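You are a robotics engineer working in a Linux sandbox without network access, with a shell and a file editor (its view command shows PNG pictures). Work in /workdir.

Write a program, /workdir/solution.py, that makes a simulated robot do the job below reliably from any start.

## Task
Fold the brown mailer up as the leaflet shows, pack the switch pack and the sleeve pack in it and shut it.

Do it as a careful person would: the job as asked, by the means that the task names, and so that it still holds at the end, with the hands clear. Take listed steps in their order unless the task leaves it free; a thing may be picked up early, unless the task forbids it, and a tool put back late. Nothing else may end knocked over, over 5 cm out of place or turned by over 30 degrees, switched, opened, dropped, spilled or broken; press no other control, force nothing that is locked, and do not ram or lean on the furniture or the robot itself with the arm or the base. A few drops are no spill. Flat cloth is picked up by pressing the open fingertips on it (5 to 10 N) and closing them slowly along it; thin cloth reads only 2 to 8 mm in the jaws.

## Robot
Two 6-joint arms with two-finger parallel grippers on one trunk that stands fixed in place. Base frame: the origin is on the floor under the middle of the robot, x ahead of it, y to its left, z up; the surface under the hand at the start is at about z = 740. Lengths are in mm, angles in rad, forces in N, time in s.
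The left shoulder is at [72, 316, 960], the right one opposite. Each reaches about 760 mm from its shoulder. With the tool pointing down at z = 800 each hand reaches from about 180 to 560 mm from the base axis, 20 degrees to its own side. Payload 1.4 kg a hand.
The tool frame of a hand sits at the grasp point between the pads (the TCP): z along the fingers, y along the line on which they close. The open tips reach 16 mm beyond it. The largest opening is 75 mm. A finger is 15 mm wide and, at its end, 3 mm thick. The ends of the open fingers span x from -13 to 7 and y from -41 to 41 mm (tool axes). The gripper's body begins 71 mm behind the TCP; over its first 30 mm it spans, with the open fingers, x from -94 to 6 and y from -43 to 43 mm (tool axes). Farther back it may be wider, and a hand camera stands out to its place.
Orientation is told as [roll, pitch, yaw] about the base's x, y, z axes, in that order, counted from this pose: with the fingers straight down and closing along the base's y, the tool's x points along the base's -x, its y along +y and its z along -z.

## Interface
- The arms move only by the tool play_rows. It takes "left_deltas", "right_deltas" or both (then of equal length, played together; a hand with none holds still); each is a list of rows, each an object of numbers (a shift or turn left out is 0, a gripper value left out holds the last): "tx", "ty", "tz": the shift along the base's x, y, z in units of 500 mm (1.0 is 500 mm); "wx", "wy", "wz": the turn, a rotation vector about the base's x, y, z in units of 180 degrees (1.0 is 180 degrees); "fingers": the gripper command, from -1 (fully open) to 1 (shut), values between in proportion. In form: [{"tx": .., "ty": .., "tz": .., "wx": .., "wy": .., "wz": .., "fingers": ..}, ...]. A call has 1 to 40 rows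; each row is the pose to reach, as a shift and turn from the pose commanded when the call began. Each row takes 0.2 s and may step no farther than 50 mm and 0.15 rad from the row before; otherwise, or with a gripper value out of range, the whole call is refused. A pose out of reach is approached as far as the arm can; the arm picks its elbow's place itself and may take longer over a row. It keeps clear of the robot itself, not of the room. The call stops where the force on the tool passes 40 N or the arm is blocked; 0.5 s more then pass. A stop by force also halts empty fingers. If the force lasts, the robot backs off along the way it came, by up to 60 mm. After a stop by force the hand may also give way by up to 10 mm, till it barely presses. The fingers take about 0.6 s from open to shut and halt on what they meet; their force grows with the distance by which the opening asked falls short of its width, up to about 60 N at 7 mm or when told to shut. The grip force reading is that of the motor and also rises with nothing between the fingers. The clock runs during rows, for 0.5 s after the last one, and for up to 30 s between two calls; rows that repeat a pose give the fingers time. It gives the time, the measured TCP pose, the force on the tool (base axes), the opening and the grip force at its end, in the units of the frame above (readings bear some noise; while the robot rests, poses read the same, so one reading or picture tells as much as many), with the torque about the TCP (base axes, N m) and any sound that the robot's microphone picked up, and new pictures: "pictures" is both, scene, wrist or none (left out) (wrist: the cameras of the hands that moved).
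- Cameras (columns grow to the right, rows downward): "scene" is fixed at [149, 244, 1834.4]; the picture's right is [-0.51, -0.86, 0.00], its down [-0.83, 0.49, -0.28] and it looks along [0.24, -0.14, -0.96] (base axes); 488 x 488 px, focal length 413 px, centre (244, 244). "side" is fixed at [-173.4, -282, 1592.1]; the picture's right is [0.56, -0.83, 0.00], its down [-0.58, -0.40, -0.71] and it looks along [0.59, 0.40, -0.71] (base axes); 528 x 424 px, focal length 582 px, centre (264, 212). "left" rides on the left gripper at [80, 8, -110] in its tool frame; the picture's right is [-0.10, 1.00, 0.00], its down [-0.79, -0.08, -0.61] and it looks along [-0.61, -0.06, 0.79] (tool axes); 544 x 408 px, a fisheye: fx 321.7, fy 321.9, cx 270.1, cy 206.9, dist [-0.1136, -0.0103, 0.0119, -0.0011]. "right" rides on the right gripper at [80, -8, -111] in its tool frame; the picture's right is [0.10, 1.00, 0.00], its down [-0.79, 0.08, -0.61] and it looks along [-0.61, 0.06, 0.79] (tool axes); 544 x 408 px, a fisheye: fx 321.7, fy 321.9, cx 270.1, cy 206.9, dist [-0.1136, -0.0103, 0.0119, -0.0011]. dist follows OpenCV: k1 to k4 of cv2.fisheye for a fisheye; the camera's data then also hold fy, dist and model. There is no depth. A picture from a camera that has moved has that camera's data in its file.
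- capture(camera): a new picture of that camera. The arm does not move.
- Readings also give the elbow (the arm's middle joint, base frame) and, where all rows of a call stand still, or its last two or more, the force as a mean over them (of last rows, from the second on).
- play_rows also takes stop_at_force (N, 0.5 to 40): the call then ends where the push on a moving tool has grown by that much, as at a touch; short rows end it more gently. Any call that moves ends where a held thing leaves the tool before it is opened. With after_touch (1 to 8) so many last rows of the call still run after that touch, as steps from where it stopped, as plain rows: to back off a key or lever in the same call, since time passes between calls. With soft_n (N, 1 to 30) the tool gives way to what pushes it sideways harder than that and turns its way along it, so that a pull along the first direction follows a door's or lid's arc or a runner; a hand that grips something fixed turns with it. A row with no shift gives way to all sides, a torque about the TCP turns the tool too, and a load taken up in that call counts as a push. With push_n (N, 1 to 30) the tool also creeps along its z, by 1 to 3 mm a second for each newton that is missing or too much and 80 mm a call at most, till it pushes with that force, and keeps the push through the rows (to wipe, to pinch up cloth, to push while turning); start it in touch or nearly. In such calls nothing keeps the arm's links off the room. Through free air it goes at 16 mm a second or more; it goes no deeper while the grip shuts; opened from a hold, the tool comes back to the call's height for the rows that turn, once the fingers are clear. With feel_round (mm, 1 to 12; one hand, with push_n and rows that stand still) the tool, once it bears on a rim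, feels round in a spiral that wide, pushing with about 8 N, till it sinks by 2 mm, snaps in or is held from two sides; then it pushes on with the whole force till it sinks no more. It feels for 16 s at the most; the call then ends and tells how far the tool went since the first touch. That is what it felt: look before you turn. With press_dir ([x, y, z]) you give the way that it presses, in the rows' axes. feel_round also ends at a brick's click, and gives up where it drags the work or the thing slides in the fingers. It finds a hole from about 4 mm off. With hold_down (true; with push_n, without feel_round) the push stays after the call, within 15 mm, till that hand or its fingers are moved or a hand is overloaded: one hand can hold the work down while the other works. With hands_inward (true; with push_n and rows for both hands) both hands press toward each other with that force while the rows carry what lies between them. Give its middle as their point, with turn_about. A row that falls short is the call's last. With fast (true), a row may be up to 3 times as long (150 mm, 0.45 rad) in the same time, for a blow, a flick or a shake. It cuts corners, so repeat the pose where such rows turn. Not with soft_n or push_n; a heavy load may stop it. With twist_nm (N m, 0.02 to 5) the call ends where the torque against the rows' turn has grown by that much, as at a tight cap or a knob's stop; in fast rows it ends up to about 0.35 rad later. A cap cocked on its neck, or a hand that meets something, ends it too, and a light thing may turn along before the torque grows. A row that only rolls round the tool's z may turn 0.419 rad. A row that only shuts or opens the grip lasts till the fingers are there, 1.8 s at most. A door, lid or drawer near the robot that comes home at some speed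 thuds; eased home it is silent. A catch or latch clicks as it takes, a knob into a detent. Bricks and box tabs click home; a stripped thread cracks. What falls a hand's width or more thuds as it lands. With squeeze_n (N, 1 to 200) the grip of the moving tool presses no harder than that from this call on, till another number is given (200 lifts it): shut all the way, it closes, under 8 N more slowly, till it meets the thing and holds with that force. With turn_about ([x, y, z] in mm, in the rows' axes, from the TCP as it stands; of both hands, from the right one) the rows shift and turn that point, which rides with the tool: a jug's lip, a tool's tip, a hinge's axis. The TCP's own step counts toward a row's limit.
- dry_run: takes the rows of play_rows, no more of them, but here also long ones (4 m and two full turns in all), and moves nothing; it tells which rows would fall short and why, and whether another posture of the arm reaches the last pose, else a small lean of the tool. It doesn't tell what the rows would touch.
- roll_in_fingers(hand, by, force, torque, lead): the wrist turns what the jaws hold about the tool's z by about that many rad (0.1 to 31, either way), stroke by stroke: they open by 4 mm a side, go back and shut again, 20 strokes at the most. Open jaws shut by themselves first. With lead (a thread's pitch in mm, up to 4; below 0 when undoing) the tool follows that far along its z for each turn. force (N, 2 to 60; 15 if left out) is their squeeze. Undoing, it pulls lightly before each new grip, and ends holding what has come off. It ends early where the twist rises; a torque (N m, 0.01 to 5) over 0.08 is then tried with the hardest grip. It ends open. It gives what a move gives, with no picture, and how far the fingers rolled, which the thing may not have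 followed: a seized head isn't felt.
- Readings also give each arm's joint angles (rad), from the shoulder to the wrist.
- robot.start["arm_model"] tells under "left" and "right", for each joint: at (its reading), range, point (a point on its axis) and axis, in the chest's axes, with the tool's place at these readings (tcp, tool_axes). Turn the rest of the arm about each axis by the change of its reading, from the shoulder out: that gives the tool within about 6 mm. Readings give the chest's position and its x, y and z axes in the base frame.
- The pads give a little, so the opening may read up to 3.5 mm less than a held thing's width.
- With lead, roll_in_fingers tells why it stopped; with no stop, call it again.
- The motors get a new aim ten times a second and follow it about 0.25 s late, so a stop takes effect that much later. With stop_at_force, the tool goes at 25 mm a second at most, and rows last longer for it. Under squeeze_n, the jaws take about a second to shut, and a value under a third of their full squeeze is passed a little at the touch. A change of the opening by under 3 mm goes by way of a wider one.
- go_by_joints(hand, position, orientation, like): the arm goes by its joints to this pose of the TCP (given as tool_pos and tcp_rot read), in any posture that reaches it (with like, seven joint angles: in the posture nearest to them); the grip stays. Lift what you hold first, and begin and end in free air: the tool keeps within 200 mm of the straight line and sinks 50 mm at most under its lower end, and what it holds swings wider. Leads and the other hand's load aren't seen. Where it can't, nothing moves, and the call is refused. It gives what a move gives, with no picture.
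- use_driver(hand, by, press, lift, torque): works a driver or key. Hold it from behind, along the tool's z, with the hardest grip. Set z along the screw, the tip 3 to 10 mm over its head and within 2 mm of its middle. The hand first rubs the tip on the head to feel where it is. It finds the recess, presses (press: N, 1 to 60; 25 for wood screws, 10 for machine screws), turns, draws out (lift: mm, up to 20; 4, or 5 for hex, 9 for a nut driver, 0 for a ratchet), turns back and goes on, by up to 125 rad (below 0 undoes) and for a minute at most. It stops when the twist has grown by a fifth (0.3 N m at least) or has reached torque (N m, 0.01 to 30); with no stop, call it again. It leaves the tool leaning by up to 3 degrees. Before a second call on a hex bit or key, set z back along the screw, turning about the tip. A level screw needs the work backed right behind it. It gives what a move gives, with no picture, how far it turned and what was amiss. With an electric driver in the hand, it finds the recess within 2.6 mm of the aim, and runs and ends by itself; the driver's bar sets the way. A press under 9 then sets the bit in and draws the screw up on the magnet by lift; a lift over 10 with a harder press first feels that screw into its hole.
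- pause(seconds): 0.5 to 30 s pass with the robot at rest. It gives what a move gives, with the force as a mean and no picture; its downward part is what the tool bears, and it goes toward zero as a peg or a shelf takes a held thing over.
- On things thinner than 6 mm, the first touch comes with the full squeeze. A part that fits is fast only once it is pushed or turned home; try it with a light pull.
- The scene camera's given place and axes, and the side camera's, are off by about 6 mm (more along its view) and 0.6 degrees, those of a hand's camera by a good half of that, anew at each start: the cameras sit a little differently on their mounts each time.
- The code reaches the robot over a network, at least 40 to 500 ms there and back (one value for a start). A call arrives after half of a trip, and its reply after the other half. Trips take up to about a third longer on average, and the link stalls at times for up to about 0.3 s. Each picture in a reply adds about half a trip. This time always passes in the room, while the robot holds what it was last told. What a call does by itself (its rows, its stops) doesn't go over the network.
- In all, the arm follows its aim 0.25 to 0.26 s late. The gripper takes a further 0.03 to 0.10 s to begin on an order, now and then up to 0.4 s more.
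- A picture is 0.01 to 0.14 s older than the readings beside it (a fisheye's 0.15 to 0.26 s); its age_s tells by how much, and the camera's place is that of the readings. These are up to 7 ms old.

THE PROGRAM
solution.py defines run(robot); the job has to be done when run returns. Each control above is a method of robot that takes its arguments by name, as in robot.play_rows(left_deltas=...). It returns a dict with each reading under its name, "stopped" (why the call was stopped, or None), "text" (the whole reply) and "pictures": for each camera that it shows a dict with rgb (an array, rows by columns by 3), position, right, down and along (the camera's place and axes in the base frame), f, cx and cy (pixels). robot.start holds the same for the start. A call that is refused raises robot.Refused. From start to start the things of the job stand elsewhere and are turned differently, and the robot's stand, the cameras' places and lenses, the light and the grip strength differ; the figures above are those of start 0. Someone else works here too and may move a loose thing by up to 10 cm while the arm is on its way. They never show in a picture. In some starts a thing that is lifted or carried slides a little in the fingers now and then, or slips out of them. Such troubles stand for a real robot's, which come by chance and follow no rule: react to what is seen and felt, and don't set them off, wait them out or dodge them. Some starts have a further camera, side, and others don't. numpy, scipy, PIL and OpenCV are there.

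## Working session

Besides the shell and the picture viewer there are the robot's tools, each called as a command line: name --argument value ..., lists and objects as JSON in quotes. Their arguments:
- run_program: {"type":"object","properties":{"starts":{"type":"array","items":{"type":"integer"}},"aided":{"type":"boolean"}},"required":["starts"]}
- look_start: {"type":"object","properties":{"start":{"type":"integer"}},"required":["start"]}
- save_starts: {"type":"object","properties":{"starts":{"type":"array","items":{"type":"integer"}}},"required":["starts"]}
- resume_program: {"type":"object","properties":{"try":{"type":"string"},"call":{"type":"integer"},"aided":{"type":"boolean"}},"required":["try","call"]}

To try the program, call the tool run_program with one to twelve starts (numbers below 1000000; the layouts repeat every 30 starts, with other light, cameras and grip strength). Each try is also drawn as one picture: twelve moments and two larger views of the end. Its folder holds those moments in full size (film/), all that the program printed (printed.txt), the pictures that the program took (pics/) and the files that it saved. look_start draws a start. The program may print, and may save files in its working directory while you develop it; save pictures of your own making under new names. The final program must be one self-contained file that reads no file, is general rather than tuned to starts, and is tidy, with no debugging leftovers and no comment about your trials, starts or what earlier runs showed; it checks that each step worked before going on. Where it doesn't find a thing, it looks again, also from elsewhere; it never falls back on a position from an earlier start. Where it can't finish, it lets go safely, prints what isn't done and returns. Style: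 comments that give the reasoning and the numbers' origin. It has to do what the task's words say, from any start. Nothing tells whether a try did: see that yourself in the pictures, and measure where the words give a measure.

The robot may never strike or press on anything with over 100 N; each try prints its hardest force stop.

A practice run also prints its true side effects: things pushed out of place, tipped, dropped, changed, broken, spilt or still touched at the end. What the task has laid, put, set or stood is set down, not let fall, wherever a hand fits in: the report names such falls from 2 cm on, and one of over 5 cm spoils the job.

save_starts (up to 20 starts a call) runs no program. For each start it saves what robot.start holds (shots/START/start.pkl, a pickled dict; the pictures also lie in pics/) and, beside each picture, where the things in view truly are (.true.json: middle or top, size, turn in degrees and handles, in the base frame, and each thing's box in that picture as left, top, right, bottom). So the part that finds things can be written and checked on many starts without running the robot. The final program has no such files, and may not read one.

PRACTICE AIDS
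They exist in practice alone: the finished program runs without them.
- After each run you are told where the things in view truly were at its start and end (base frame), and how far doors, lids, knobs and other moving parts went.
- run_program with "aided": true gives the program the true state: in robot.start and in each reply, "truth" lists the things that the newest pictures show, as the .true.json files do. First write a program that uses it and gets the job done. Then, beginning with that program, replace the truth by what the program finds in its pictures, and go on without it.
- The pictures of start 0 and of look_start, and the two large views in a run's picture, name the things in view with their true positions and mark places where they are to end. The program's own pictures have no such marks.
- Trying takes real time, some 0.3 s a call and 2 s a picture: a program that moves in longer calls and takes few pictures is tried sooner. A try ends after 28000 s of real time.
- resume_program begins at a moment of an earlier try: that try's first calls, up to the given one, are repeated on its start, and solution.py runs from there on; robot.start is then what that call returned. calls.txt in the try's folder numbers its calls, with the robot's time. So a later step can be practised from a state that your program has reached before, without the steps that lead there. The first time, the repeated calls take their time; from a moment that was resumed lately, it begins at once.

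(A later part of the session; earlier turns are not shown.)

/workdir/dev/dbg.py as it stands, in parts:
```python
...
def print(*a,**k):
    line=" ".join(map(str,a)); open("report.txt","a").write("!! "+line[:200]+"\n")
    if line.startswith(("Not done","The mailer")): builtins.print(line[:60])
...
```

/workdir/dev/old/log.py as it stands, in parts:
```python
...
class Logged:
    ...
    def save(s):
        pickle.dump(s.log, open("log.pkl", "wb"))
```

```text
truly, at the start (base frame, mm): brown mailer middle [389.0, 71.0, 742.0], turned -83.0 degrees; switch pack middle [399.0, -279.0, 749.0], turned -32.0 degrees; brown mailer inside top [393.0, 71.0, 743.0], turned -83.0 degrees; sleeve pack middle [617.0, 483.0, 748.0], turned -118.0 degrees; rusty switch middle [410.0, -600.0, 744.0], turned -85.0 degrees; scrap tray middle [505.0, -490.0, 754.0], turned -90.0 degrees; brown mailer left inner wall middle [366.0, 260.0, 742.0], turned to -0.0 degrees (shut 90.0, open 0.0); switch lead middle [555.0, -587.0, 742.0]; bright switch middle [550.0, -625.0, 744.0], turned -96.0 degrees; brown mailer right inner wall middle [412.0, -119.0, 742.0], turned to -0.0 degrees (shut 90.0, open 0.0); brown mailer left wall top middle [370.0, 227.0, 742.0], turned to -0.0 degrees (shut 90.0, open 0.0); brown mailer left front ear middle [290.0, 174.0, 742.0], turned to -0.0 degrees (shut 90.0, open 0.0); brown mailer left outer wall middle [374.0, 194.0, 742.0], turned to -0.0 degrees (shut 90.0, open 0.0); brown mailer right wall top middle [408.0, -86.0, 742.0], turned to -0.0 degrees (shut 90.0, open 0.0); brown mailer right front ear middle [318.0, -54.0, 742.0], turned to -0.0 degrees (shut 90.0, open 0.0); brown mailer right outer wall middle [404.0, -52.0, 742.0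], turned to -0.0 degrees (shut 90.0, open 0.0)
truly, at the end (base frame, mm): brown mailer middle [429.0, -5.0, 741.0], turned -97.0 degrees; switch pack middle [426.0, -4.0, 752.0], turned 84.0 degrees; brown mailer inside top [433.0, -6.0, 743.0], turned -97.0 degrees; sleeve pack middle [427.0, -4.0, 769.0], turned 82.0 degrees; rusty switch middle [410.0, -600.0, 744.0], turned -85.0 degrees; scrap tray middle [505.0, -490.0, 754.0], turned -90.0 degrees; brown mailer right wall top middle [418.0, -95.0, 803.0], turned to 88.5 degrees (shut 90.0, open 0.0); brown mailer right outer wall middle [418.0, -98.0, 772.0], turned to 89.5 degrees (shut 90.0, open 0.0); brown mailer left front ear middle [408.0, 88.0, 771.0], turned to 89.5 degrees (shut 90.0, open 0.0); switch lead middle [555.0, -587.0, 742.0]; brown mailer left wall top middle [439.0, 84.0, 803.0], turned to 87.5 degrees (shut 90.0, open 0.0); brown mailer right inner wall middle [419.0, -91.0, 773.0], turned to 90.8 degrees (shut 90.0, open 0.0); brown mailer right lid wing middle [420.0, -86.0, 778.0], turned to 91.0 degrees (shut 90.0, open 0.0); brown mailer left outer wall middle [440.0, 88.0, 772.0], turned to 89.5 degrees (shut 90.0, open 0.0); brown mailer right back ear middle [449.0, -98.0, 770.0], turned to 89.5 degrees (shut 90.0, open 0.0); bright switch middle [550.0, -625.0, 744.0], turned -96.0 degrees
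truly, parts that move: brown mailer left inner wall turns from 90 (shut) to 0 (open) degrees: -0 at the start, -0 to 110.8 on the way, 91.8 at the end; brown mailer right inner wall turns from 90 (shut) to 0 (open) degrees: -0 at the start, -0 to 110.7 on the way, 90.8 at the end; brown mailer left wall top turns from 90 (shut) to 0 (open) degrees: -0 at the start, -0.9 to 98 on the way, 87.5 at the end; brown mailer left front ear turns from 90 (shut) to 0 (open) degrees: -0 at the start, -24.7 to 155.4 on the way, 89.5 at the end; brown mailer left outer wall turns from 90 (shut) to 0 (open) degrees: -0 at the start, -0.5 to 90.4 on the way, 89.5 at the end; brown mailer right wall top turns from 90 (shut) to 0 (open) degrees: -0 at the start, -1.1 to 98.8 on the way, 88.5 at the end; brown mailer right front ear turns from 90 (shut) to 0 (open) degrees: -0 at the start, -28.6 to 153.5 on the way, 89.5 at the end; brown mailer right outer wall turns from 90 (shut) to 0 (open) degrees: -0 at the start, -7.8 to 90.4 on the way, 89.5 at the end
The mailer is folded, packed and shut.

start 184: the program ran to its end; ended at 1274 s after 529 calls; force stops 0; side effects: none; picture: runs/122_start184/film.png
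truly, at the start (base frame, mm): brown mailer middle [432.0, 13.0, 742.0], turned -140.0 degrees; switch pack middle [452.0, -385.0, 749.0], turned -118.0 degrees; brown mailer inside top [434.0, 10.0, 743.0], turned -140.0 degrees; sleeve pack middle [316.0, 304.0, 748.0], turned 176.0 degrees; brown mailer right inner wall middle [285.0, -109.0, 742.0], turned to -0.0 degrees (shut 90.0, open 0.0); brown mailer right wall top middle [310.0, -88.0, 742.0], turned to -0.0 degrees (shut 90.0, open 0.0); brown mailer right outer wall middle [336.0, -66.0, 742.0], turned to -0.0 degrees (shut 90.0, open 0.0); brown mailer right back ear middle [398.0, -127.0, 742.0], turned to -0.0 degrees (shut 90.0, open 0.0); brown mailer right front ear middle [289.0, 5.0, 742.0], turned to -0.0 degrees (shut 90.0, open 0.0); brown mailer right lid wing middle [462.0, -187.0, 742.0], turned to -0.0 degrees (shut 90.0, open 0.0); brown mailer front wall middle [376.0, 79.0, 742.0], turned to -0.0 degrees (shut 90.0, open 0.0); brown mailer back wall middle [487.0, -54.0, 742.0], turned to -0.0 degrees (shut 90.0, open 0.0); brown mailer lid middle [542.0, -120.0, 742.0], turned to 0.0 degrees (shut 90.0, open 0.0); brown mailer left front ear middle [465.0, 152.0, 742.0], turned to -0.0 degrees (shut 90.0, open 0.0); brown mailer tuck flap middle [594.0, -183.0, 741.0], turned to 0.0 degrees (shut 90.0, open 0.0); brown mailer left outer wall middle [527.0, 92.0, 742.0], turned to -0.0 degrees (shut 90.0, open 0.0)
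truly, at the end (base frame, mm): brown mailer middle [405.0, 2.0, 741.0], turned -94.0 degrees; switch pack middle [402.0, 2.0, 752.0], turned -94.0 degrees; brown mailer inside top [409.0, 1.0, 743.0], turned -94.0 degrees; sleeve pack middle [403.0, 3.0, 769.0], turned 86.0 degrees; scrap tray middle [455.0, -640.0, 754.0], turned -90.0 degrees; brown mailer left wall top middle [411.0, 92.0, 803.0], turned to 89.7 degrees (shut 90.0, open 0.0); brown mailer left front ear middle [379.0, 94.0, 771.0], turned to 89.5 degrees (shut 90.0, open 0.0); brown mailer right wall top middle [399.0, -88.0, 803.0], turned to 88.3 degrees (shut 90.0, open 0.0); brown mailer right front ear middle [367.0, -86.0, 771.0], turned to 89.5 degrees (shut 90.0, open 0.0); brown mailer left outer wall middle [411.0, 95.0, 772.0], turned to 89.5 degrees (shut 90.0, open 0.0); brown mailer right outer wall middle [399.0, -92.0, 772.0], turned to 89.5 degrees (shut 90.0, open 0.0); brown mailer left inner wall middle [411.0, 88.0, 773.0], turned to 89.6 degrees (shut 90.0, open 0.0); brown mailer left lid wing middle [411.0, 83.0, 778.0], turned to 92.1 degrees (shut 90.0, open 0.0); brown mailer right inner wall middle [399.0, -85.0, 773.0], turned to 91.0 degrees (shut 90.0, open 0.0); brown mailer right lid wing middle [400.0, -80.0, 778.0], turned to 91.5 degrees (shut 90.0, open 0.0); brown mailer left back ear middle [442.0, 89.0, 770.0], turned to 89.5 degrees (shut 90.0, open 0.0)
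truly, parts that move: brown mailer right inner wall turns from 90 (shut) to 0 (open) degrees: -0 at the start, -0 to 109.9 on the way, 91 at the end; brown mailer right wall top turns from 90 (shut) to 0 (open) degrees: -0 at the start, -1.2 to 98.4 on the way, 88.3 at the end; brown mailer right outer wall turns from 90 (shut) to 0 (open) degrees: -0 at the start, -8.5 to 90.4 on the way, 89.5 at the end; brown mailer right back ear turns from 90 (shut) to 0 (open) degrees: -0 at the start, -27.5 to 148.3 on the way, 89.5 at the end; brown mailer right front ear turns from 90 (shut) to 0 (open) degrees: -0 at the start, -29.7 to 157.3 on the way, 89.5 at the end; brown mailer right lid wing turns from 90 (shut) to 0 (open) degrees: -0 at the start, -0 to 153.6 on the way, 91.5 at the end; brown mailer front wall turns from 90 (shut) to 0 (open) degrees: -0 at the start, -0 to 148.2 on the way, 89 at the end; brown mailer back wall turns from 90 (shut) to 0 (open) degrees: -0 at the start, -0.1 to 147.5 on the way, 91 at the end
The mailer is folded, packed and shut.

start 185: the program ran to its end; ended at 1406 s after 541 calls; force stops 0; side effects: none; picture: runs/122_start185/film.png
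truly, at the start (base frame, mm): brown mailer middle [339.0, 155.0, 742.0], turned 155.0 degrees; switch pack middle [345.0, -269.0, 749.0], turned 38.0 degrees; brown mailer inside top [338.0, 152.0, 743.0], turned 155.0 degrees; sleeve pack middle [466.0, 333.0, 748.0], turned -130.0 degrees; brown mailer lid middle [267.0, -1.0, 742.0], turned to -0.0 degrees (shut 90.0, open 0.0); brown mailer tuck flap middle [233.0, -76.0, 742.0], turned to 0.0 degrees (shut 90.0, open 0.0); brown mailer left lid wing middle [362.0, -45.0, 742.0], turned to -0.0 degrees (shut 90.0, open 0.0); brown mailer back wall middle [303.0, 76.0, 742.0], turned to -0.1 degrees (shut 90.0, open 0.0); brown mailer right lid wing middle [172.0, 42.0, 742.0], turned to -0.0 degrees (shut 90.0, open 0.0); brown mailer left back ear middle [408.0, 30.0, 742.0], turned to -0.0 degrees (shut 90.0, open 0.0); brown mailer right front ear middle [271.0, 281.0, 742.0], turned to 0.0 degrees (shut 90.0, open 0.0); brown mailer right back ear middle [199.0, 126.0, 742.0], turned to -0.0 degrees (shut 90.0, open 0.0); brown mailer front wall middle [376.0, 234.0, 742.0], turned to -0.0 degrees (shut 90.0, open 0.0); brown mailer right outer wall middle [227.0, 207.0, 742.0], turned to -0.0 degrees (shut 90.0, open 0.0); brown mailer right wall top middle [196.0, 221.0, 742.0], turned to -0.0 degrees (shut 90.0, open 0.0); brown mailer left outer wall middle [452.0, 104.0, 742.0], turned to -0.0 degrees (shut 90.0, open 0.0)
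truly, at the end (base frame, mm): brown mailer middle [439.0, -1.0, 741.0], turned -98.0 degrees; switch pack middle [440.0, 0.0, 752.0], turned 82.0 degrees; brown mailer inside top [443.0, -1.0, 743.0], turned -98.0 degrees; sleeve pack middle [439.0, -1.0, 769.0], turned 82.0 degrees; scrap tray middle [405.0, -590.0, 754.0], turned -90.0 degrees; rusty switch middle [310.0, -700.0, 744.0], turned -85.0 degrees; brown mailer left front ear middle [421.0, 93.0, 771.0], turned to 89.5 degrees (shut 90.0, open 0.0); switch lead middle [455.0, -687.0, 742.0]; brown mailer left wall top middle [452.0, 89.0, 803.0], turned to 84.0 degrees (shut 90.0, open 0.0); brown mailer right wall top middle [427.0, -90.0, 803.0], turned to 84.5 degrees (shut 90.0, open 0.0); brown mailer right front ear middle [395.0, -85.0, 771.0], turned to 89.5 degrees (shut 90.0, open 0.0); brown mailer left outer wall middle [453.0, 92.0, 772.0], turned to 89.6 degrees (shut 90.0, open 0.0); brown mailer right outer wall middle [426.0, -93.0, 772.0], turned to 89.6 degrees (shut 90.0, open 0.0); brown mailer left inner wall middle [452.0, 85.0, 773.0], turned to 95.3 degrees (shut 90.0, open 0.0); brown mailer right inner wall middle [427.0, -86.0, 773.0], turned to 94.8 degrees (shut 90.0, open 0.0); brown mailer left lid wing middle [452.0, 81.0, 778.0], turned to 89.4 degrees (shut 90.0, open 0.0)
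truly, parts that move: brown mailer lid turns from 90 (shut) to 0 (open) degrees: -0 at the start, -17.1 to 91.4 on the way, 91.4 at the end; brown mailer tuck flap turns from 90 (shut) to 0 (open) degrees: 0 at the start, -3.6 to 114.1 on the way, 88.1 at the end; brown mailer left lid wing turns from 90 (shut) to 0 (open) degrees: -0 at the start, -48.8 to 151.2 on the way, 89.4 at the end; brown mailer back wall turns from 90 (shut) to 0 (open) degrees: -0.1 at the start, -0.1 to 147.9 on the way, 91 at the end; brown mailer right lid wing turns from 90 (shut) to 0 (open) degrees: -0 at the start, -0 to 150 on the way, 89.4 at the end; brown mailer left back ear turns from 90 (shut) to 0 (open) degrees: -0 at the start, -25 to 147.4 on the way, 89.5 at the end; brown mailer right front ear turns from 90 (shut) to 0 (open) degrees: 0 at the start, -27.9 to 152.5 on the way, 89.5 at the end; brown mailer right back ear turns from 90 (shut) to 0 (open) degrees: -0 at the start, -27.8 to 145.2 on the way, 89.5 at the end
The mailer is folded, packed and shut.

start 186: the program ran to its end; ended at 1153 s after 470 calls; force stops 0; side effects: none; picture: runs/122_start186/film.png
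truly, at the start (base frame, mm): brown mailer middle [483.0, 35.0, 742.0], turned -38.0 degrees; switch pack middle [423.0, -254.0, 749.0], turned 81.0 degrees; brown mailer inside top [486.0, 38.0, 743.0], turned -38.0 degrees; sleeve pack middle [446.0, 407.0, 748.0], turned -13.0 degrees; brown mailer left inner wall middle [333.0, 153.0, 742.0], turned to -0.0 degrees (shut 90.0, open 0.0); brown mailer left wall top middle [359.0, 132.0, 742.0], turned to -0.0 degrees (shut 90.0, open 0.0); brown mailer left outer wall middle [386.0, 111.0, 742.0], turned to -0.0 degrees (shut 90.0, open 0.0); scrap tray middle [455.0, -590.0, 754.0], turned -90.0 degrees; brown mailer left front ear middle [340.0, 38.0, 742.0], turned to -0.0 degrees (shut 90.0, open 0.0); brown mailer left back ear middle [446.0, 173.0, 742.0], turned to -0.0 degrees (shut 90.0, open 0.0); rusty switch middle [360.0, -700.0, 744.0], turned -85.0 degrees; brown mailer left lid wing middle [508.0, 235.0, 742.0], turned to -0.0 degrees (shut 90.0, open 0.0); brown mailer front wall middle [430.0, -34.0, 742.0], turned to -0.0 degrees (shut 90.0, open 0.0); brown mailer back wall middle [537.0, 103.0, 742.0], turned to -0.0 degrees (shut 90.0, open 0.0); switch lead middle [505.0, -687.0, 742.0]; brown mailer lid middle [590.0, 170.0, 742.0], turned to 0.0 degrees (shut 90.0, open 0.0)
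truly, at the end (base frame, mm): brown mailer middle [428.0, 4.0, 741.0], turned -94.0 degrees; switch pack middle [427.0, 9.0, 752.0], turned -95.0 degrees; brown mailer inside top [432.0, 4.0, 743.0], turned -94.0 degrees; sleeve pack middle [426.0, 2.0, 769.0], turned -94.0 degrees; scrap tray middle [455.0, -590.0, 754.0], turned -90.0 degrees; rusty switch middle [360.0, -700.0, 744.0], turned -85.0 degrees; brown mailer left front ear middle [401.0, 97.0, 772.0], turned to 89.5 degrees (shut 90.0, open 0.0); brown mailer left wall top middle [434.0, 94.0, 803.0], turned to 89.6 degrees (shut 90.0, open 0.0); brown mailer right wall top middle [421.0, -86.0, 803.0], turned to 83.8 degrees (shut 90.0, open 0.0); brown mailer left outer wall middle [434.0, 98.0, 772.0], turned to 89.5 degrees (shut 90.0, open 0.0); brown mailer right front ear middle [389.0, -83.0, 772.0], turned to 89.5 degrees (shut 90.0, open 0.0); brown mailer left inner wall middle [434.0, 91.0, 773.0], turned to 89.7 degrees (shut 90.0, open 0.0); brown mailer right outer wall middle [421.0, -89.0, 772.0], turned to 89.6 degrees (shut 90.0, open 0.0); brown mailer left lid wing middle [434.0, 85.0, 778.0], turned to 92.6 degrees (shut 90.0, open 0.0); brown mailer right inner wall middle [422.0, -82.0, 773.0], turned to 95.5 degrees (shut 90.0, open 0.0); brown mailer right lid wing middle [423.0, -77.0, 778.0], turned to 91.4 degrees (shut 90.0, open 0.0)
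truly, parts that move: brown mailer left inner wall turns from 90 (shut) to 0 (open) degrees: -0 at the start, -0 to 105.9 on the way, 89.7 at the end; brown mailer left wall top turns from 90 (shut) to 0 (open) degrees: -0 at the start, -0.8 to 98.2 on the way, 89.6 at the end; brown mailer left outer wall turns from 90 (shut) to 0 (open) degrees: -0 at the start, -0.2 to 90 on the way, 89.5 at the end; brown mailer left front ear turns from 90 (shut) to 0 (open) degrees: -0 at the start, -25.3 to 151.5 on the way, 89.5 at the end; brown mailer left back ear turns from 90 (shut) to 0 (open) degrees: -0 at the start, -21.2 to 150.5 on the way, 89.5 at the end; brown mailer left lid wing turns from 90 (shut) to 0 (open) degrees: -0 at the start, -33.2 to 155.2 on the way, 92.6 at the end; brown mailer front wall turns from 90 (shut) to 0 (open) degrees: -0 at the start, -0 to 148.1 on the way, 87.9 at the end; brown mailer back wall turns from 90 (shut) to 0 (open) degrees: -0 at the start, -0.1 to 146.6 on the way, 91.2 at the end
The mailer is folded, packed and shut.

start 187: the program ran to its end; ended at 1169 s after 455 calls; force stops 0; side effects: none; picture: runs/122_start187/film.png
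truly, at the start (base frame, mm): brown mailer middle [353.0, -45.0, 742.0], turned -119.0 degrees; switch pack middle [373.0, -377.0, 749.0], turned -31.0 degrees; brown mailer inside top [357.0, -47.0, 743.0], turned -119.0 degrees; sleeve pack middle [332.0, 332.0, 748.0], turned -18.0 degrees; brown mailer left front ear middle [333.0, 97.0, 742.0], turned to -0.0 degrees (shut 90.0, open 0.0); brown mailer left outer wall middle [413.0, 64.0, 742.0], turned to -0.0 degrees (shut 90.0, open 0.0); brown mailer front wall middle [277.0, -4.0, 742.0], turned to -0.0 degrees (shut 90.0, open 0.0); brown mailer right outer wall middle [294.0, -154.0, 742.0], turned to -0.0 degrees (shut 90.0, open 0.0); brown mailer left wall top middle [429.0, 93.0, 742.0], turned to -0.0 degrees (shut 90.0, open 0.0); brown mailer right wall top middle [278.0, -184.0, 742.0], turned to -0.0 degrees (shut 90.0, open 0.0); brown mailer left inner wall middle [445.0, 123.0, 742.0], turned to -0.0 degrees (shut 90.0, open 0.0); brown mailer right inner wall middle [262.0, -213.0, 742.0], turned to -0.0 degrees (shut 90.0, open 0.0); brown mailer right back ear middle [373.0, -187.0, 742.0], turned to -0.0 degrees (shut 90.0, open 0.0); brown mailer right front ear middle [223.0, -105.0, 742.0], turned to -0.0 degrees (shut 90.0, open 0.0); brown mailer back wall middle [430.0, -87.0, 742.0], turned to -0.0 degrees (shut 90.0, open 0.0); brown mailer left back ear middle [483.0, 15.0, 742.0], turned to -0.0 degrees (shut 90.0, open 0.0)
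truly, at the end (base frame, mm): brown mailer middle [409.0, 4.0, 741.0], turned -90.0 degrees; switch pack middle [409.0, 6.0, 752.0], turned 89.0 degrees; brown mailer inside top [413.0, 4.0, 743.0], turned -90.0 degrees; sleeve pack middle [408.0, 6.0, 769.0], turned -91.0 degrees; scrap tray middle [405.0, -540.0, 754.0], turned -90.0 degrees; rusty switch middle [310.0, -650.0, 744.0], turned -85.0 degrees; switch lead middle [455.0, -637.0, 742.0]; brown mailer left wall top middle [409.0, 95.0, 802.0], turned to 90.4 degrees (shut 90.0, open 0.0); brown mailer left front ear middle [377.0, 95.0, 771.0], turned to 89.5 degrees (shut 90.0, open 0.0); bright switch middle [450.0, -675.0, 744.0], turned -96.0 degrees; brown mailer right wall top middle [408.0, -86.0, 803.0], turned to 83.9 degrees (shut 90.0, open 0.0); brown mailer left outer wall middle [409.0, 98.0, 772.0], turned to 89.5 degrees (shut 90.0, open 0.0); brown mailer right front ear middle [376.0, -86.0, 771.0], turned to 89.5 degrees (shut 90.0, open 0.0); brown mailer left inner wall middle [409.0, 91.0, 772.0], turned to 88.9 degrees (shut 90.0, open 0.0); brown mailer right outer wall middle [408.0, -89.0, 772.0], turned to 89.6 degrees (shut 90.0, open 0.0); brown mailer left lid wing middle [409.0, 86.0, 778.0], turned to 91.5 degrees (shut 90.0, open 0.0)
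truly, parts that move: brown mailer left front ear turns from 90 (shut) to 0 (open) degrees: -0 at the start, -24.8 to 156.5 on the way, 89.5 at the end; brown mailer left outer wall turns from 90 (shut) to 0 (open) degrees: -0 at the start, -0.2 to 90.4 on the way, 89.5 at the end; brown mailer front wall turns from 90 (shut) to 0 (open) degrees: -0 at the start, -0.1 to 148.1 on the way, 89.1 at the end; brown mailer right outer wall turns from 90 (shut) to 0 (open) degrees: -0 at the start, -8.4 to 90.1 on the way, 89.6 at the end; brown mailer left wall top turns from 90 (shut) to 0 (open) degrees: -0 at the start, -0.9 to 97.9 on the way, 90.4 at the end; brown mailer right wall top turns from 90 (shut) to 0 (open) degrees: -0 at the start, -1 to 98.4 on the way, 83.9 at the end; brown mailer left inner wall turns from 90 (shut) to 0 (open) degrees: -0 at the start, -0 to 111.7 on the way, 88.9 at the end; brown mailer right inner wall turns from 90 (shut) to 0 (open) degrees: -0 at the start, -0.3 to 111.3 on the way, 95.4 at the end
The mailer is folded, packed and shut.

start 188: the program ran to its end; ended at 1198 s after 463 calls; force stops 0; side effects: none; picture: runs/122_start188/film.png
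truly, at the start (base frame, mm): brown mailer middle [454.0, -96.0, 742.0], turned -45.0 degrees; switch pack middle [377.0, -462.0, 749.0], turned 162.0 degrees; brown mailer inside top [457.0, -93.0, 743.0], turned -45.0 degrees; sleeve pack middle [627.0, 268.0, 748.0], turned 15.0 degrees; brown mailer front wall middle [392.0, -157.0, 742.0], turned to -0.0 degrees (shut 90.0, open 0.0); brown mailer right front ear middle [474.0, -238.0, 742.0], turned to -0.0 degrees (shut 90.0, open 0.0); brown mailer left front ear middle [312.0, -75.0, 742.0], turned to -0.0 degrees (shut 90.0, open 0.0); brown mailer right outer wall middle [541.0, -184.0, 742.0], turned to -0.0 degrees (shut 90.0, open 0.0); brown mailer left outer wall middle [366.0, -8.0, 742.0], turned to -0.0 degrees (shut 90.0, open 0.0); brown mailer right wall top middle [565.0, -208.0, 742.0], turned to -0.0 degrees (shut 90.0, open 0.0); brown mailer left wall top middle [342.0, 16.0, 742.0], turned to -0.0 degrees (shut 90.0, open 0.0); brown mailer right inner wall middle [589.0, -232.0, 742.0], turned to -0.0 degrees (shut 90.0, open 0.0); brown mailer left inner wall middle [319.0, 39.0, 742.0], turned to -0.0 degrees (shut 90.0, open 0.0); brown mailer back wall middle [516.0, -35.0, 742.0], turned to -0.0 degrees (shut 90.0, open 0.0); brown mailer right back ear middle [596.0, -117.0, 742.0], turned to -0.0 degrees (shut 90.0, open 0.0); brown mailer left back ear middle [433.0, 46.0, 742.0], turned to -0.0 degrees (shut 90.0, open 0.0)
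truly, at the end (base frame, mm): brown mailer middle [412.0, -1.0, 741.0], turned -93.0 degrees; switch pack middle [413.0, 0.0, 752.0], turned -92.0 degrees; brown mailer inside top [416.0, -1.0, 743.0], turned -93.0 degrees; sleeve pack middle [411.0, -2.0, 769.0], turned -93.0 degrees; brown mailer right wall top middle [408.0, -91.0, 803.0], turned to 84.3 degrees (shut 90.0, open 0.0); brown mailer left wall top middle [417.0, 90.0, 803.0], turned to 89.4 degrees (shut 90.0, open 0.0); scrap tray middle [505.0, -640.0, 754.0], turned -90.0 degrees; brown mailer left front ear middle [385.0, 91.0, 771.0], turned to 89.5 degrees (shut 90.0, open 0.0); brown mailer right front ear middle [376.0, -89.0, 771.0], turned to 89.5 degrees (shut 90.0, open 0.0); brown mailer right outer wall middle [408.0, -94.0, 772.0], turned to 89.6 degrees (shut 90.0, open 0.0); brown mailer left outer wall middle [417.0, 93.0, 772.0], turned to 89.5 degrees (shut 90.0, open 0.0); brown mailer right inner wall middle [408.0, -87.0, 773.0], turned to 95.0 degrees (shut 90.0, open 0.0); brown mailer left inner wall middle [416.0, 86.0, 773.0], turned to 89.9 degrees (shut 90.0, open 0.0); brown mailer right lid wing middle [409.0, -82.0, 778.0], turned to 91.8 degrees (shut 90.0, open 0.0); brown mailer left lid wing middle [417.0, 80.0, 778.0], turned to 92.5 degrees (shut 90.0, open 0.0); brown mailer right back ear middle [439.0, -92.0, 770.0], turned to 89.5 degrees (shut 90.0, open 0.0)
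truly, parts that move: brown mailer front wall turns from 90 (shut) to 0 (open) degrees: -0 at the start, -0 to 148.1 on the way, 89.1 at the end; brown mailer right front ear turns from 90 (shut) to 0 (open) degrees: -0 at the start, -29.4 to 153.2 on the way, 89.5 at the end; brown mailer left front ear turns from 90 (shut) to 0 (open) degrees: -0 at the start, -25 to 155.9 on the way, 89.5 at the end; brown mailer right outer wall turns from 90 (shut) to 0 (open) degrees: -0 at the start, -9.4 to 90.1 on the way, 89.6 at the end; brown mailer left outer wall turns from 90 (shut) to 0 (open) degrees: -0 at the start, -0.4 to 90.4 on the way, 89.5 at the end; brown mailer right wall top turns from 90 (shut) to 0 (open) degrees: -0 at the start, -1 to 98.5 on the way, 84.3 at the end; brown mailer left wall top turns from 90 (shut) to 0 (open) degrees: -0 at the start, -0.8 to 98.2 on the way, 89.4 at the end; brown mailer right inner wall turns from 90 (shut) to 0 (open) degrees: -0 at the start, -0 to 110.4 on the way, 95 at the end
The mailer is folded, packed and shut.

start 189: the program ran to its end; ended at 1334 s after 471 calls; force stops 0; side effects: none; picture: runs/122_start189/film.png
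truly, at the start (base frame, mm): brown mailer middle [428.0, -3.0, 742.0], turned -19.0 degrees; switch pack middle [414.0, -225.0, 749.0], turned 155.0 degrees; brown mailer inside top [430.0, 0.0, 743.0], turned -19.0 degrees; sleeve pack middle [356.0, 388.0, 748.0], turned -178.0 degrees; brown mailer left lid wing middle [387.0, 194.0, 742.0], turned to -0.0 degrees (shut 90.0, open 0.0); brown mailer left back ear middle [348.0, 115.0, 742.0], turned to -0.0 degrees (shut 90.0, open 0.0); brown mailer lid middle [485.0, 159.0, 742.0], turned to 0.0 degrees (shut 90.0, open 0.0); brown mailer left front ear middle [291.0, -46.0, 742.0], turned to -0.0 degrees (shut 90.0, open 0.0); brown mailer front wall middle [400.0, -85.0, 742.0], turned to -0.0 degrees (shut 90.0, open 0.0); brown mailer tuck flap middle [512.0, 237.0, 741.0], turned to 0.0 degrees (shut 90.0, open 0.0); brown mailer back wall middle [457.0, 79.0, 742.0], turned to -0.0 degrees (shut 90.0, open 0.0); brown mailer left outer wall middle [311.0, 37.0, 742.0], turned to -0.0 degrees (shut 90.0, open 0.0); brown mailer left wall top middle [279.0, 49.0, 742.0], turned to -0.0 degrees (shut 90.0, open 0.0); brown mailer left inner wall middle [248.0, 60.0, 742.0], turned to -0.0 degrees (shut 90.0, open 0.0); brown mailer right front ear middle [508.0, -122.0, 742.0], turned to -0.0 degrees (shut 90.0, open 0.0); brown mailer right lid wing middle [584.0, 126.0, 742.0], turned to -0.0 degrees (shut 90.0, open 0.0)
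truly, at the end (base frame, mm): brown mailer middle [411.0, 9.0, 741.0], turned -90.0 degrees; switch pack middle [412.0, 13.0, 752.0], turned -90.0 degrees; sleeve pack middle [409.0, 7.0, 769.0], turned 90.0 degrees; scrap tray middle [455.0, -540.0, 754.0], turned -90.0 degrees; rusty switch middle [360.0, -650.0, 744.0], turned -85.0 degrees; brown mailer left wall top middle [412.0, 100.0, 803.0], turned to 89.0 degrees (shut 90.0, open 0.0); brown mailer left front ear middle [380.0, 99.0, 771.0], turned to 89.5 degrees (shut 90.0, open 0.0); switch lead middle [505.0, -637.0, 742.0]; brown mailer left outer wall middle [412.0, 103.0, 772.0], turned to 89.5 degrees (shut 90.0, open 0.0); brown mailer right wall top middle [411.0, -81.0, 803.0], turned to 85.2 degrees (shut 90.0, open 0.0); brown mailer left inner wall middle [412.0, 96.0, 773.0], turned to 90.3 degrees (shut 90.0, open 0.0); brown mailer left lid wing middle [412.0, 91.0, 778.0], turned to 91.0 degrees (shut 90.0, open 0.0); brown mailer right outer wall middle [411.0, -84.0, 772.0], turned to 89.6 degrees (shut 90.0, open 0.0); brown mailer left back ear middle [443.0, 99.0, 770.0], turned to 89.5 degrees (shut 90.0, open 0.0); brown mailer right inner wall middle [411.0, -77.0, 773.0], turned to 94.1 degrees (shut 90.0, open 0.0); brown mailer right lid wing middle [412.0, -72.0, 778.0], turned to 92.0 degrees (shut 90.0, open 0.0)
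truly, parts that move: brown mailer left lid wing turns from 90 (shut) to 0 (open) degrees: -0 at the start, -34.5 to 153.1 on the way, 91 at the end; brown mailer left back ear turns from 90 (shut) to 0 (open) degrees: -0 at the start, -21.7 to 149.6 on the way, 89.5 at the end; brown mailer lid turns from 90 (shut) to 0 (open) degrees: 0 at the start, -20.8 to 91.4 on the way, 91.4 at the end; brown mailer left front ear turns from 90 (shut) to 0 (open) degrees: -0 at the start, -24.3 to 157.4 on the way, 89.5 at the end; brown mailer front wall turns from 90 (shut) to 0 (open) degrees: -0 at the start, -0 to 147.8 on the way, 89.1 at the end; brown mailer tuck flap turns from 90 (shut) to 0 (open) degrees: 0 at the start, -0.1 to 115.3 on the way, 88.2 at the end; brown mailer back wall turns from 90 (shut) to 0 (open) degrees: -0 at the start, -0.1 to 146.9 on the way, 91 at the end; brown mailer left outer wall turns from 90 (shut) to 0 (open) degrees: -0 at the start, -0.6 to 90.4 on the way, 89.5 at the end
The mailer is folded, packed and shut.

start 190: the program ran to its end; ended at 1272 s after 460 calls; force stops 0; side effects: none; picture: runs/122_start190/film.png
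truly, at the start (base frame, mm): brown mailer middle [368.0, 95.0, 742.0], turned -111.0 degrees; switch pack middle [349.0, -347.0, 749.0], turned 149.0 degrees; brown mailer inside top [372.0, 94.0, 743.0], turned -111.0 degrees; sleeve pack middle [510.0, 352.0, 748.0], turned -170.0 degrees; brown mailer right wall top middle [310.0, -52.0, 742.0], turned to -0.0 degrees (shut 90.0, open 0.0); brown mailer right inner wall middle [298.0, -83.0, 742.0], turned to -0.0 degrees (shut 90.0, open 0.0); brown mailer right outer wall middle [323.0, -20.0, 742.0], turned to -0.0 degrees (shut 90.0, open 0.0); brown mailer right front ear middle [246.0, 20.0, 742.0], turned to -0.0 degrees (shut 90.0, open 0.0); brown mailer right back ear middle [406.0, -43.0, 742.0], turned to -0.0 degrees (shut 90.0, open 0.0); brown mailer front wall middle [287.0, 127.0, 742.0], turned to -0.0 degrees (shut 90.0, open 0.0); brown mailer back wall middle [449.0, 64.0, 742.0], turned to -0.0 degrees (shut 90.0, open 0.0); brown mailer right lid wing middle [491.0, -65.0, 742.0], turned to -0.0 degrees (shut 90.0, open 0.0); brown mailer lid middle [528.0, 32.0, 742.0], turned to 0.0 degrees (shut 90.0, open 0.0); brown mailer left front ear middle [330.0, 234.0, 742.0], turned to -0.0 degrees (shut 90.0, open 0.0); brown mailer left outer wall middle [413.0, 211.0, 742.0], turned to -0.0 degrees (shut 90.0, open 0.0); brown mailer left back ear middle [490.0, 171.0, 742.0], turned to -0.0 degrees (shut 90.0, open 0.0)
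truly, at the end (base frame, mm): brown mailer middle [421.0, -4.0, 741.0], turned -93.0 degrees; switch pack middle [423.0, -2.0, 752.0], turned -92.0 degrees; brown mailer inside top [425.0, -4.0, 743.0], turned -93.0 degrees; sleeve pack middle [420.0, -2.0, 769.0], turned 87.0 degrees; scrap tray middle [455.0, -590.0, 754.0], turned -90.0 degrees; rusty switch middle [360.0, -700.0, 744.0], turned -85.0 degrees; brown mailer right wall top middle [416.0, -94.0, 803.0], turned to 89.6 degrees (shut 90.0, open 0.0); brown mailer left wall top middle [426.0, 87.0, 803.0], turned to 87.9 degrees (shut 90.0, open 0.0); brown mailer left front ear middle [394.0, 88.0, 771.0], turned to 89.5 degrees (shut 90.0, open 0.0); brown mailer right front ear middle [384.0, -92.0, 771.0], turned to 89.5 degrees (shut 90.0, open 0.0); brown mailer right outer wall middle [416.0, -97.0, 772.0], turned to 89.5 degrees (shut 90.0, open 0.0); brown mailer left outer wall middle [426.0, 90.0, 772.0], turned to 89.5 degrees (shut 90.0, open 0.0); brown mailer right inner wall middle [417.0, -90.0, 773.0], turned to 89.8 degrees (shut 90.0, open 0.0); brown mailer left inner wall middle [426.0, 83.0, 773.0], turned to 91.4 degrees (shut 90.0, open 0.0); brown mailer right lid wing middle [418.0, -85.0, 778.0], turned to 91.6 degrees (shut 90.0, open 0.0); brown mailer left lid wing middle [427.0, 78.0, 778.0], turned to 91.2 degrees (shut 90.0, open 0.0)
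truly, parts that move: brown mailer right wall top turns from 90 (shut) to 0 (open) degrees: -0 at the start, -1.1 to 98.2 on the way, 89.6 at the end; brown mailer right inner wall turns from 90 (shut) to 0 (open) degrees: -0 at the start, -0.1 to 110.4 on the way, 89.8 at the end; brown mailer right outer wall turns from 90 (shut) to 0 (open) degrees: -0 at the start, -8.9 to 90.2 on the way, 89.5 at the end; brown mailer right front ear turns from 90 (shut) to 0 (open) degrees: -0 at the start, -29.9 to 153.7 on the way, 89.5 at the end; brown mailer right back ear turns from 90 (shut) to 0 (open) degrees: -0 at the start, -27.2 to 148.9 on the way, 89.5 at the end; brown mailer front wall turns from 90 (shut) to 0 (open) degrees: -0 at the start, -0.1 to 148.3 on the way, 89.1 at the end; brown mailer back wall turns from 90 (shut) to 0 (open) degrees: -0 at the start, -0.1 to 147.3 on the way, 91 at the end; brown mailer right lid wing turns from 90 (shut) to 0 (open) degrees: -0 at the start, -0 to 154.2 on the way, 91.6 at the end
The mailer is folded, packed and shut.

start 191: the program ran to its end; ended at 1215 s after 491 calls; force stops 0; side effects: none; picture: runs/122_start191/film.png
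truly, at the start (base frame, mm): brown mailer middle [424.0, -9.0, 742.0], turned -51.0 degrees; switch pack middle [539.0, -273.0, 749.0], turned -59.0 degrees; brown mailer inside top [427.0, -6.0, 743.0], turned -51.0 degrees; sleeve pack middle [487.0, 331.0, 748.0], turned -177.0 degrees; brown mailer left inner wall middle [304.0, 140.0, 742.0], turned to -0.0 degrees (shut 90.0, open 0.0); brown mailer left wall top middle [325.0, 114.0, 742.0], turned to -0.0 degrees (shut 90.0, open 0.0); brown mailer left outer wall middle [346.0, 88.0, 742.0], turned to -0.0 degrees (shut 90.0, open 0.0); brown mailer left back ear middle [419.0, 134.0, 742.0], turned to -0.0 degrees (shut 90.0, open 0.0); brown mailer left front ear middle [285.0, 27.0, 742.0], turned to -0.0 degrees (shut 90.0, open 0.0); brown mailer left lid wing middle [493.0, 181.0, 742.0], turned to -0.0 degrees (shut 90.0, open 0.0); scrap tray middle [455.0, -540.0, 754.0], turned -90.0 degrees; rusty switch middle [360.0, -650.0, 744.0], turned -85.0 degrees; brown mailer back wall middle [492.0, 46.0, 742.0], turned to -0.0 degrees (shut 90.0, open 0.0); brown mailer front wall middle [356.0, -63.0, 742.0], turned to -0.0 degrees (shut 90.0, open 0.0); brown mailer lid middle [558.0, 99.0, 742.0], turned to 0.0 degrees (shut 90.0, open 0.0); switch lead middle [505.0, -637.0, 742.0]
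truly, at the end (base frame, mm): brown mailer middle [431.0, 9.0, 741.0], turned -98.0 degrees; switch pack middle [426.0, 8.0, 752.0], turned 82.0 degrees; brown mailer inside top [435.0, 9.0, 743.0], turned -98.0 degrees; sleeve pack middle [428.0, 7.0, 769.0], turned 83.0 degrees; scrap tray middle [455.0, -540.0, 754.0], turned -90.0 degrees; rusty switch middle [360.0, -650.0, 744.0], turned -85.0 degrees; brown mailer left front ear middle [411.0, 103.0, 771.0], turned to 89.5 degrees (shut 90.0, open 0.0); switch lead middle [505.0, -637.0, 742.0]; brown mailer left wall top middle [443.0, 99.0, 802.0], turned to 90.7 degrees (shut 90.0, open 0.0); brown mailer right wall top middle [419.0, -80.0, 803.0], turned to 89.8 degrees (shut 90.0, open 0.0); brown mailer left outer wall middle [443.0, 102.0, 772.0], turned to 89.5 degrees (shut 90.0, open 0.0); brown mailer right outer wall middle [418.0, -83.0, 772.0], turned to 89.5 degrees (shut 90.0, open 0.0); brown mailer left inner wall middle [442.0, 95.0, 772.0], turned to 88.6 degrees (shut 90.0, open 0.0); brown mailer left lid wing middle [443.0, 90.0, 778.0], turned to 90.7 degrees (shut 90.0, open 0.0); brown mailer right inner wall middle [419.0, -76.0, 773.0], turned to 89.6 degrees (shut 90.0, open 0.0); brown mailer right lid wing middle [421.0, -72.0, 778.0], turned to 91.0 degrees (shut 90.0, open 0.0)
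truly, parts that move: brown mailer left inner wall turns from 90 (shut) to 0 (open) degrees: -0 at the start, -0 to 111 on the way, 88.6 at the end; brown mailer left wall top turns from 90 (shut) to 0 (open) degrees: -0 at the start, -0.8 to 98.1 on the way, 90.7 at the end; brown mailer left outer wall turns from 90 (shut) to 0 (open) degrees: -0 at the start, -1 to 90 on the way, 89.5 at the end; brown mailer left back ear turns from 90 (shut) to 0 (open) degrees: -0 at the start, -20.7 to 148.2 on the way, 89.5 at the end; brown mailer left front ear turns from 90 (shut) to 0 (open) degrees: -0 at the start, -24.5 to 159.1 on the way, 89.5 at the end; brown mailer left lid wing turns from 90 (shut) to 0 (open) degrees: -0 at the start, -32.2 to 152.1 on the way, 90.7 at the end; brown mailer back wall turns from 90 (shut) to 0 (open) degrees: -0 at the start, -0.1 to 146.3 on the way, 91.1 at the end; brown mailer front wall turns from 90 (shut) to 0 (open) degrees: -0 at the start, -0 to 147.8 on the way, 89.1 at the end
The mailer is folded, packed and shut.
```

```bash
cd /workdir; ls runs/122_start180 runs/122_start180/film; python3 -c "
from PIL import Image; print(Image.open('runs/122_start180/film.png').size)"; grep -n "stop" runs/122_start181/calls.txt | head -5; for d in runs/122_*; do grep -c "left the tool" $d/calls.txt; done | tr '\n' ' '
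```

```text
runs/122_start180:
calls.txt
film
film.png
pics
printed.txt
solution.py

runs/122_start180/film:
00_0s.png
01_115s.png
02_308s.png
03_479s.png
04_569s.png
05_741s.png
06_828s.png
07_897s.png
08_970s.png
09_1086s.png
10_1147s.png
11_1230s.png
(1280, 1000)
0 0 0 0 0 0 0 0 0 0 0 0 
```

View /workdir/runs/122_start185/film.png

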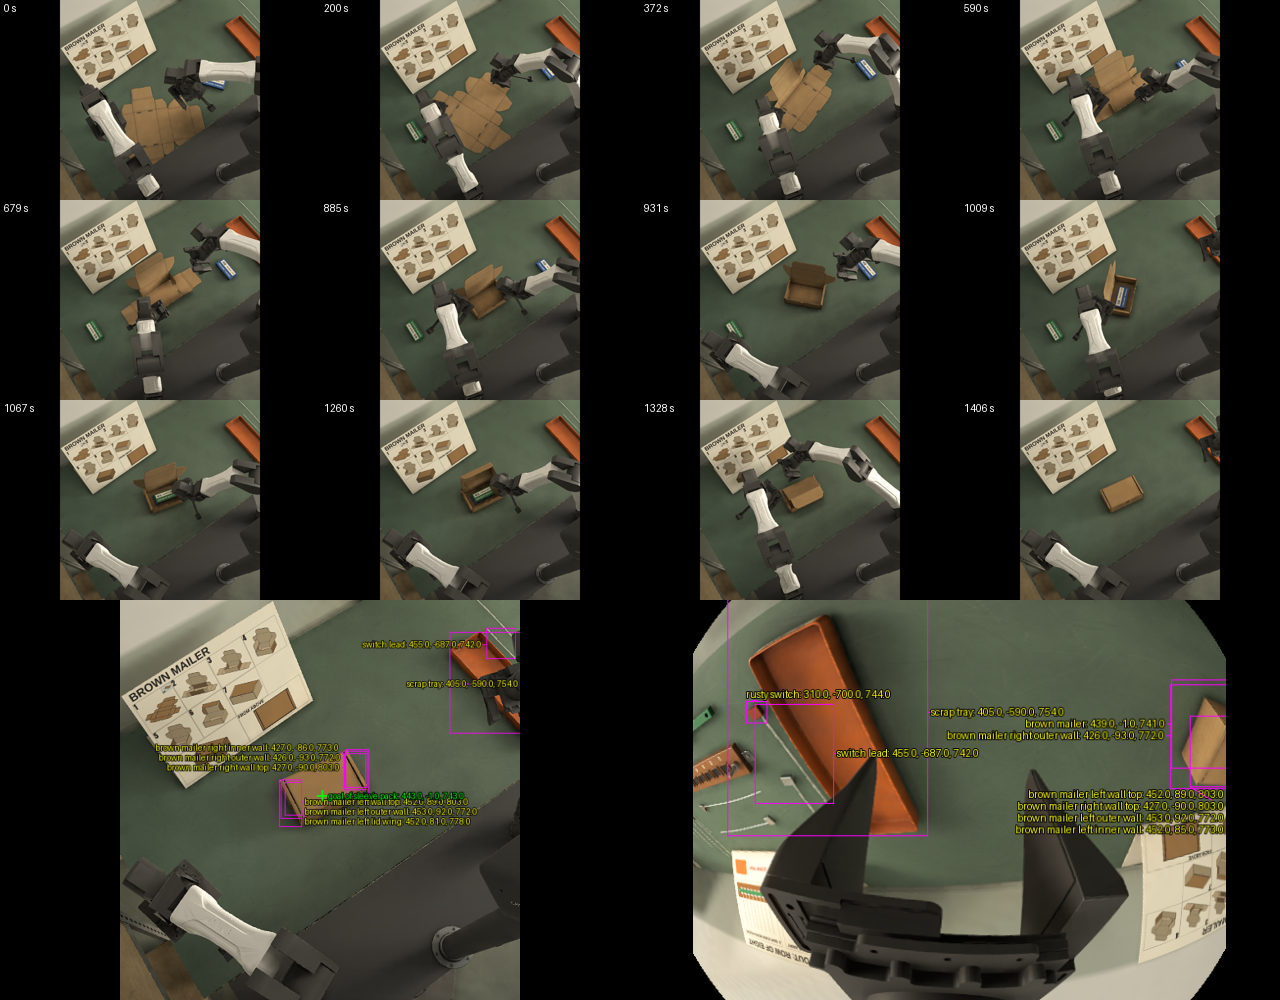

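```bash
cd /workdir; ls runs/122_start180/pics | tail -8; python3 - <<'E'
import glob
from PIL import Image, ImageDraw
ims=[]
for d in sorted(glob.glob('/workdir/runs/122_*/')):
    a=Image.open(sorted(glob.glob(d+'film/*.png'))[-1]).convert('RGB')
    w,h=a.size
    a=a.resize((240,int(240*h/w)))
    L=Image.open(sorted(glob.glob(d+'pics/*left.png'))[-1]).convert('RGB').resize((300,225))
    im=Image.new('RGB',(540,240)); im.paste(a,(0,0)); im.paste(L,(240,0)); ImageDraw.Draw(im).text((244,227),d[-4:-1]); ims.append(im)
M=Image.new('RGB',(1620,960))
for i,im in enumerate(ims): M.paste(im,(i%3*540,i//3*240))
M.save('/workdir/dev/a.png')
E
tail -3 runs/122_start181/calls.txt; grep -v "play_rows\|capture" runs/122_start181/calls.txt | head -5; for d in runs/122_*; do echo $d $(cat $d/printed.txt); done
```

```text
524_left.json
524_left.png
525_right.json
525_right.png
528_left.json
528_left.png
529_right.json
529_right.png
480 1282.1 s capture
481 1288.2 s play_rows
482 1293.4 s play_rows
66 109.2 s pause
131 288.8 s pause
177 425.8 s pause
202 493.8 s pause
212 526.8 s pause
runs/122_start180 The mailer is folded, packed and shut.
runs/122_start181 The mailer is folded, packed and shut.
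runs/122_start182 fold the right back ear: the mailer does not look as it should The mailer is folded, packed and shut.
runs/122_start183 The mailer is folded, packed and shut.
runs/122_start184 The mailer is folded, packed and shut.
runs/122_start185 The mailer is folded, packed and shut.
runs/122_start186 The mailer is folded, packed and shut.
runs/122_start187 The mailer is folded, packed and shut.
runs/122_start188 The mailer is folded, packed and shut.
runs/122_start189 The mailer is folded, packed and shut.
runs/122_start190 The mailer is folded, packed and shut.
runs/122_start191 The mailer is folded, packed and shut.
```

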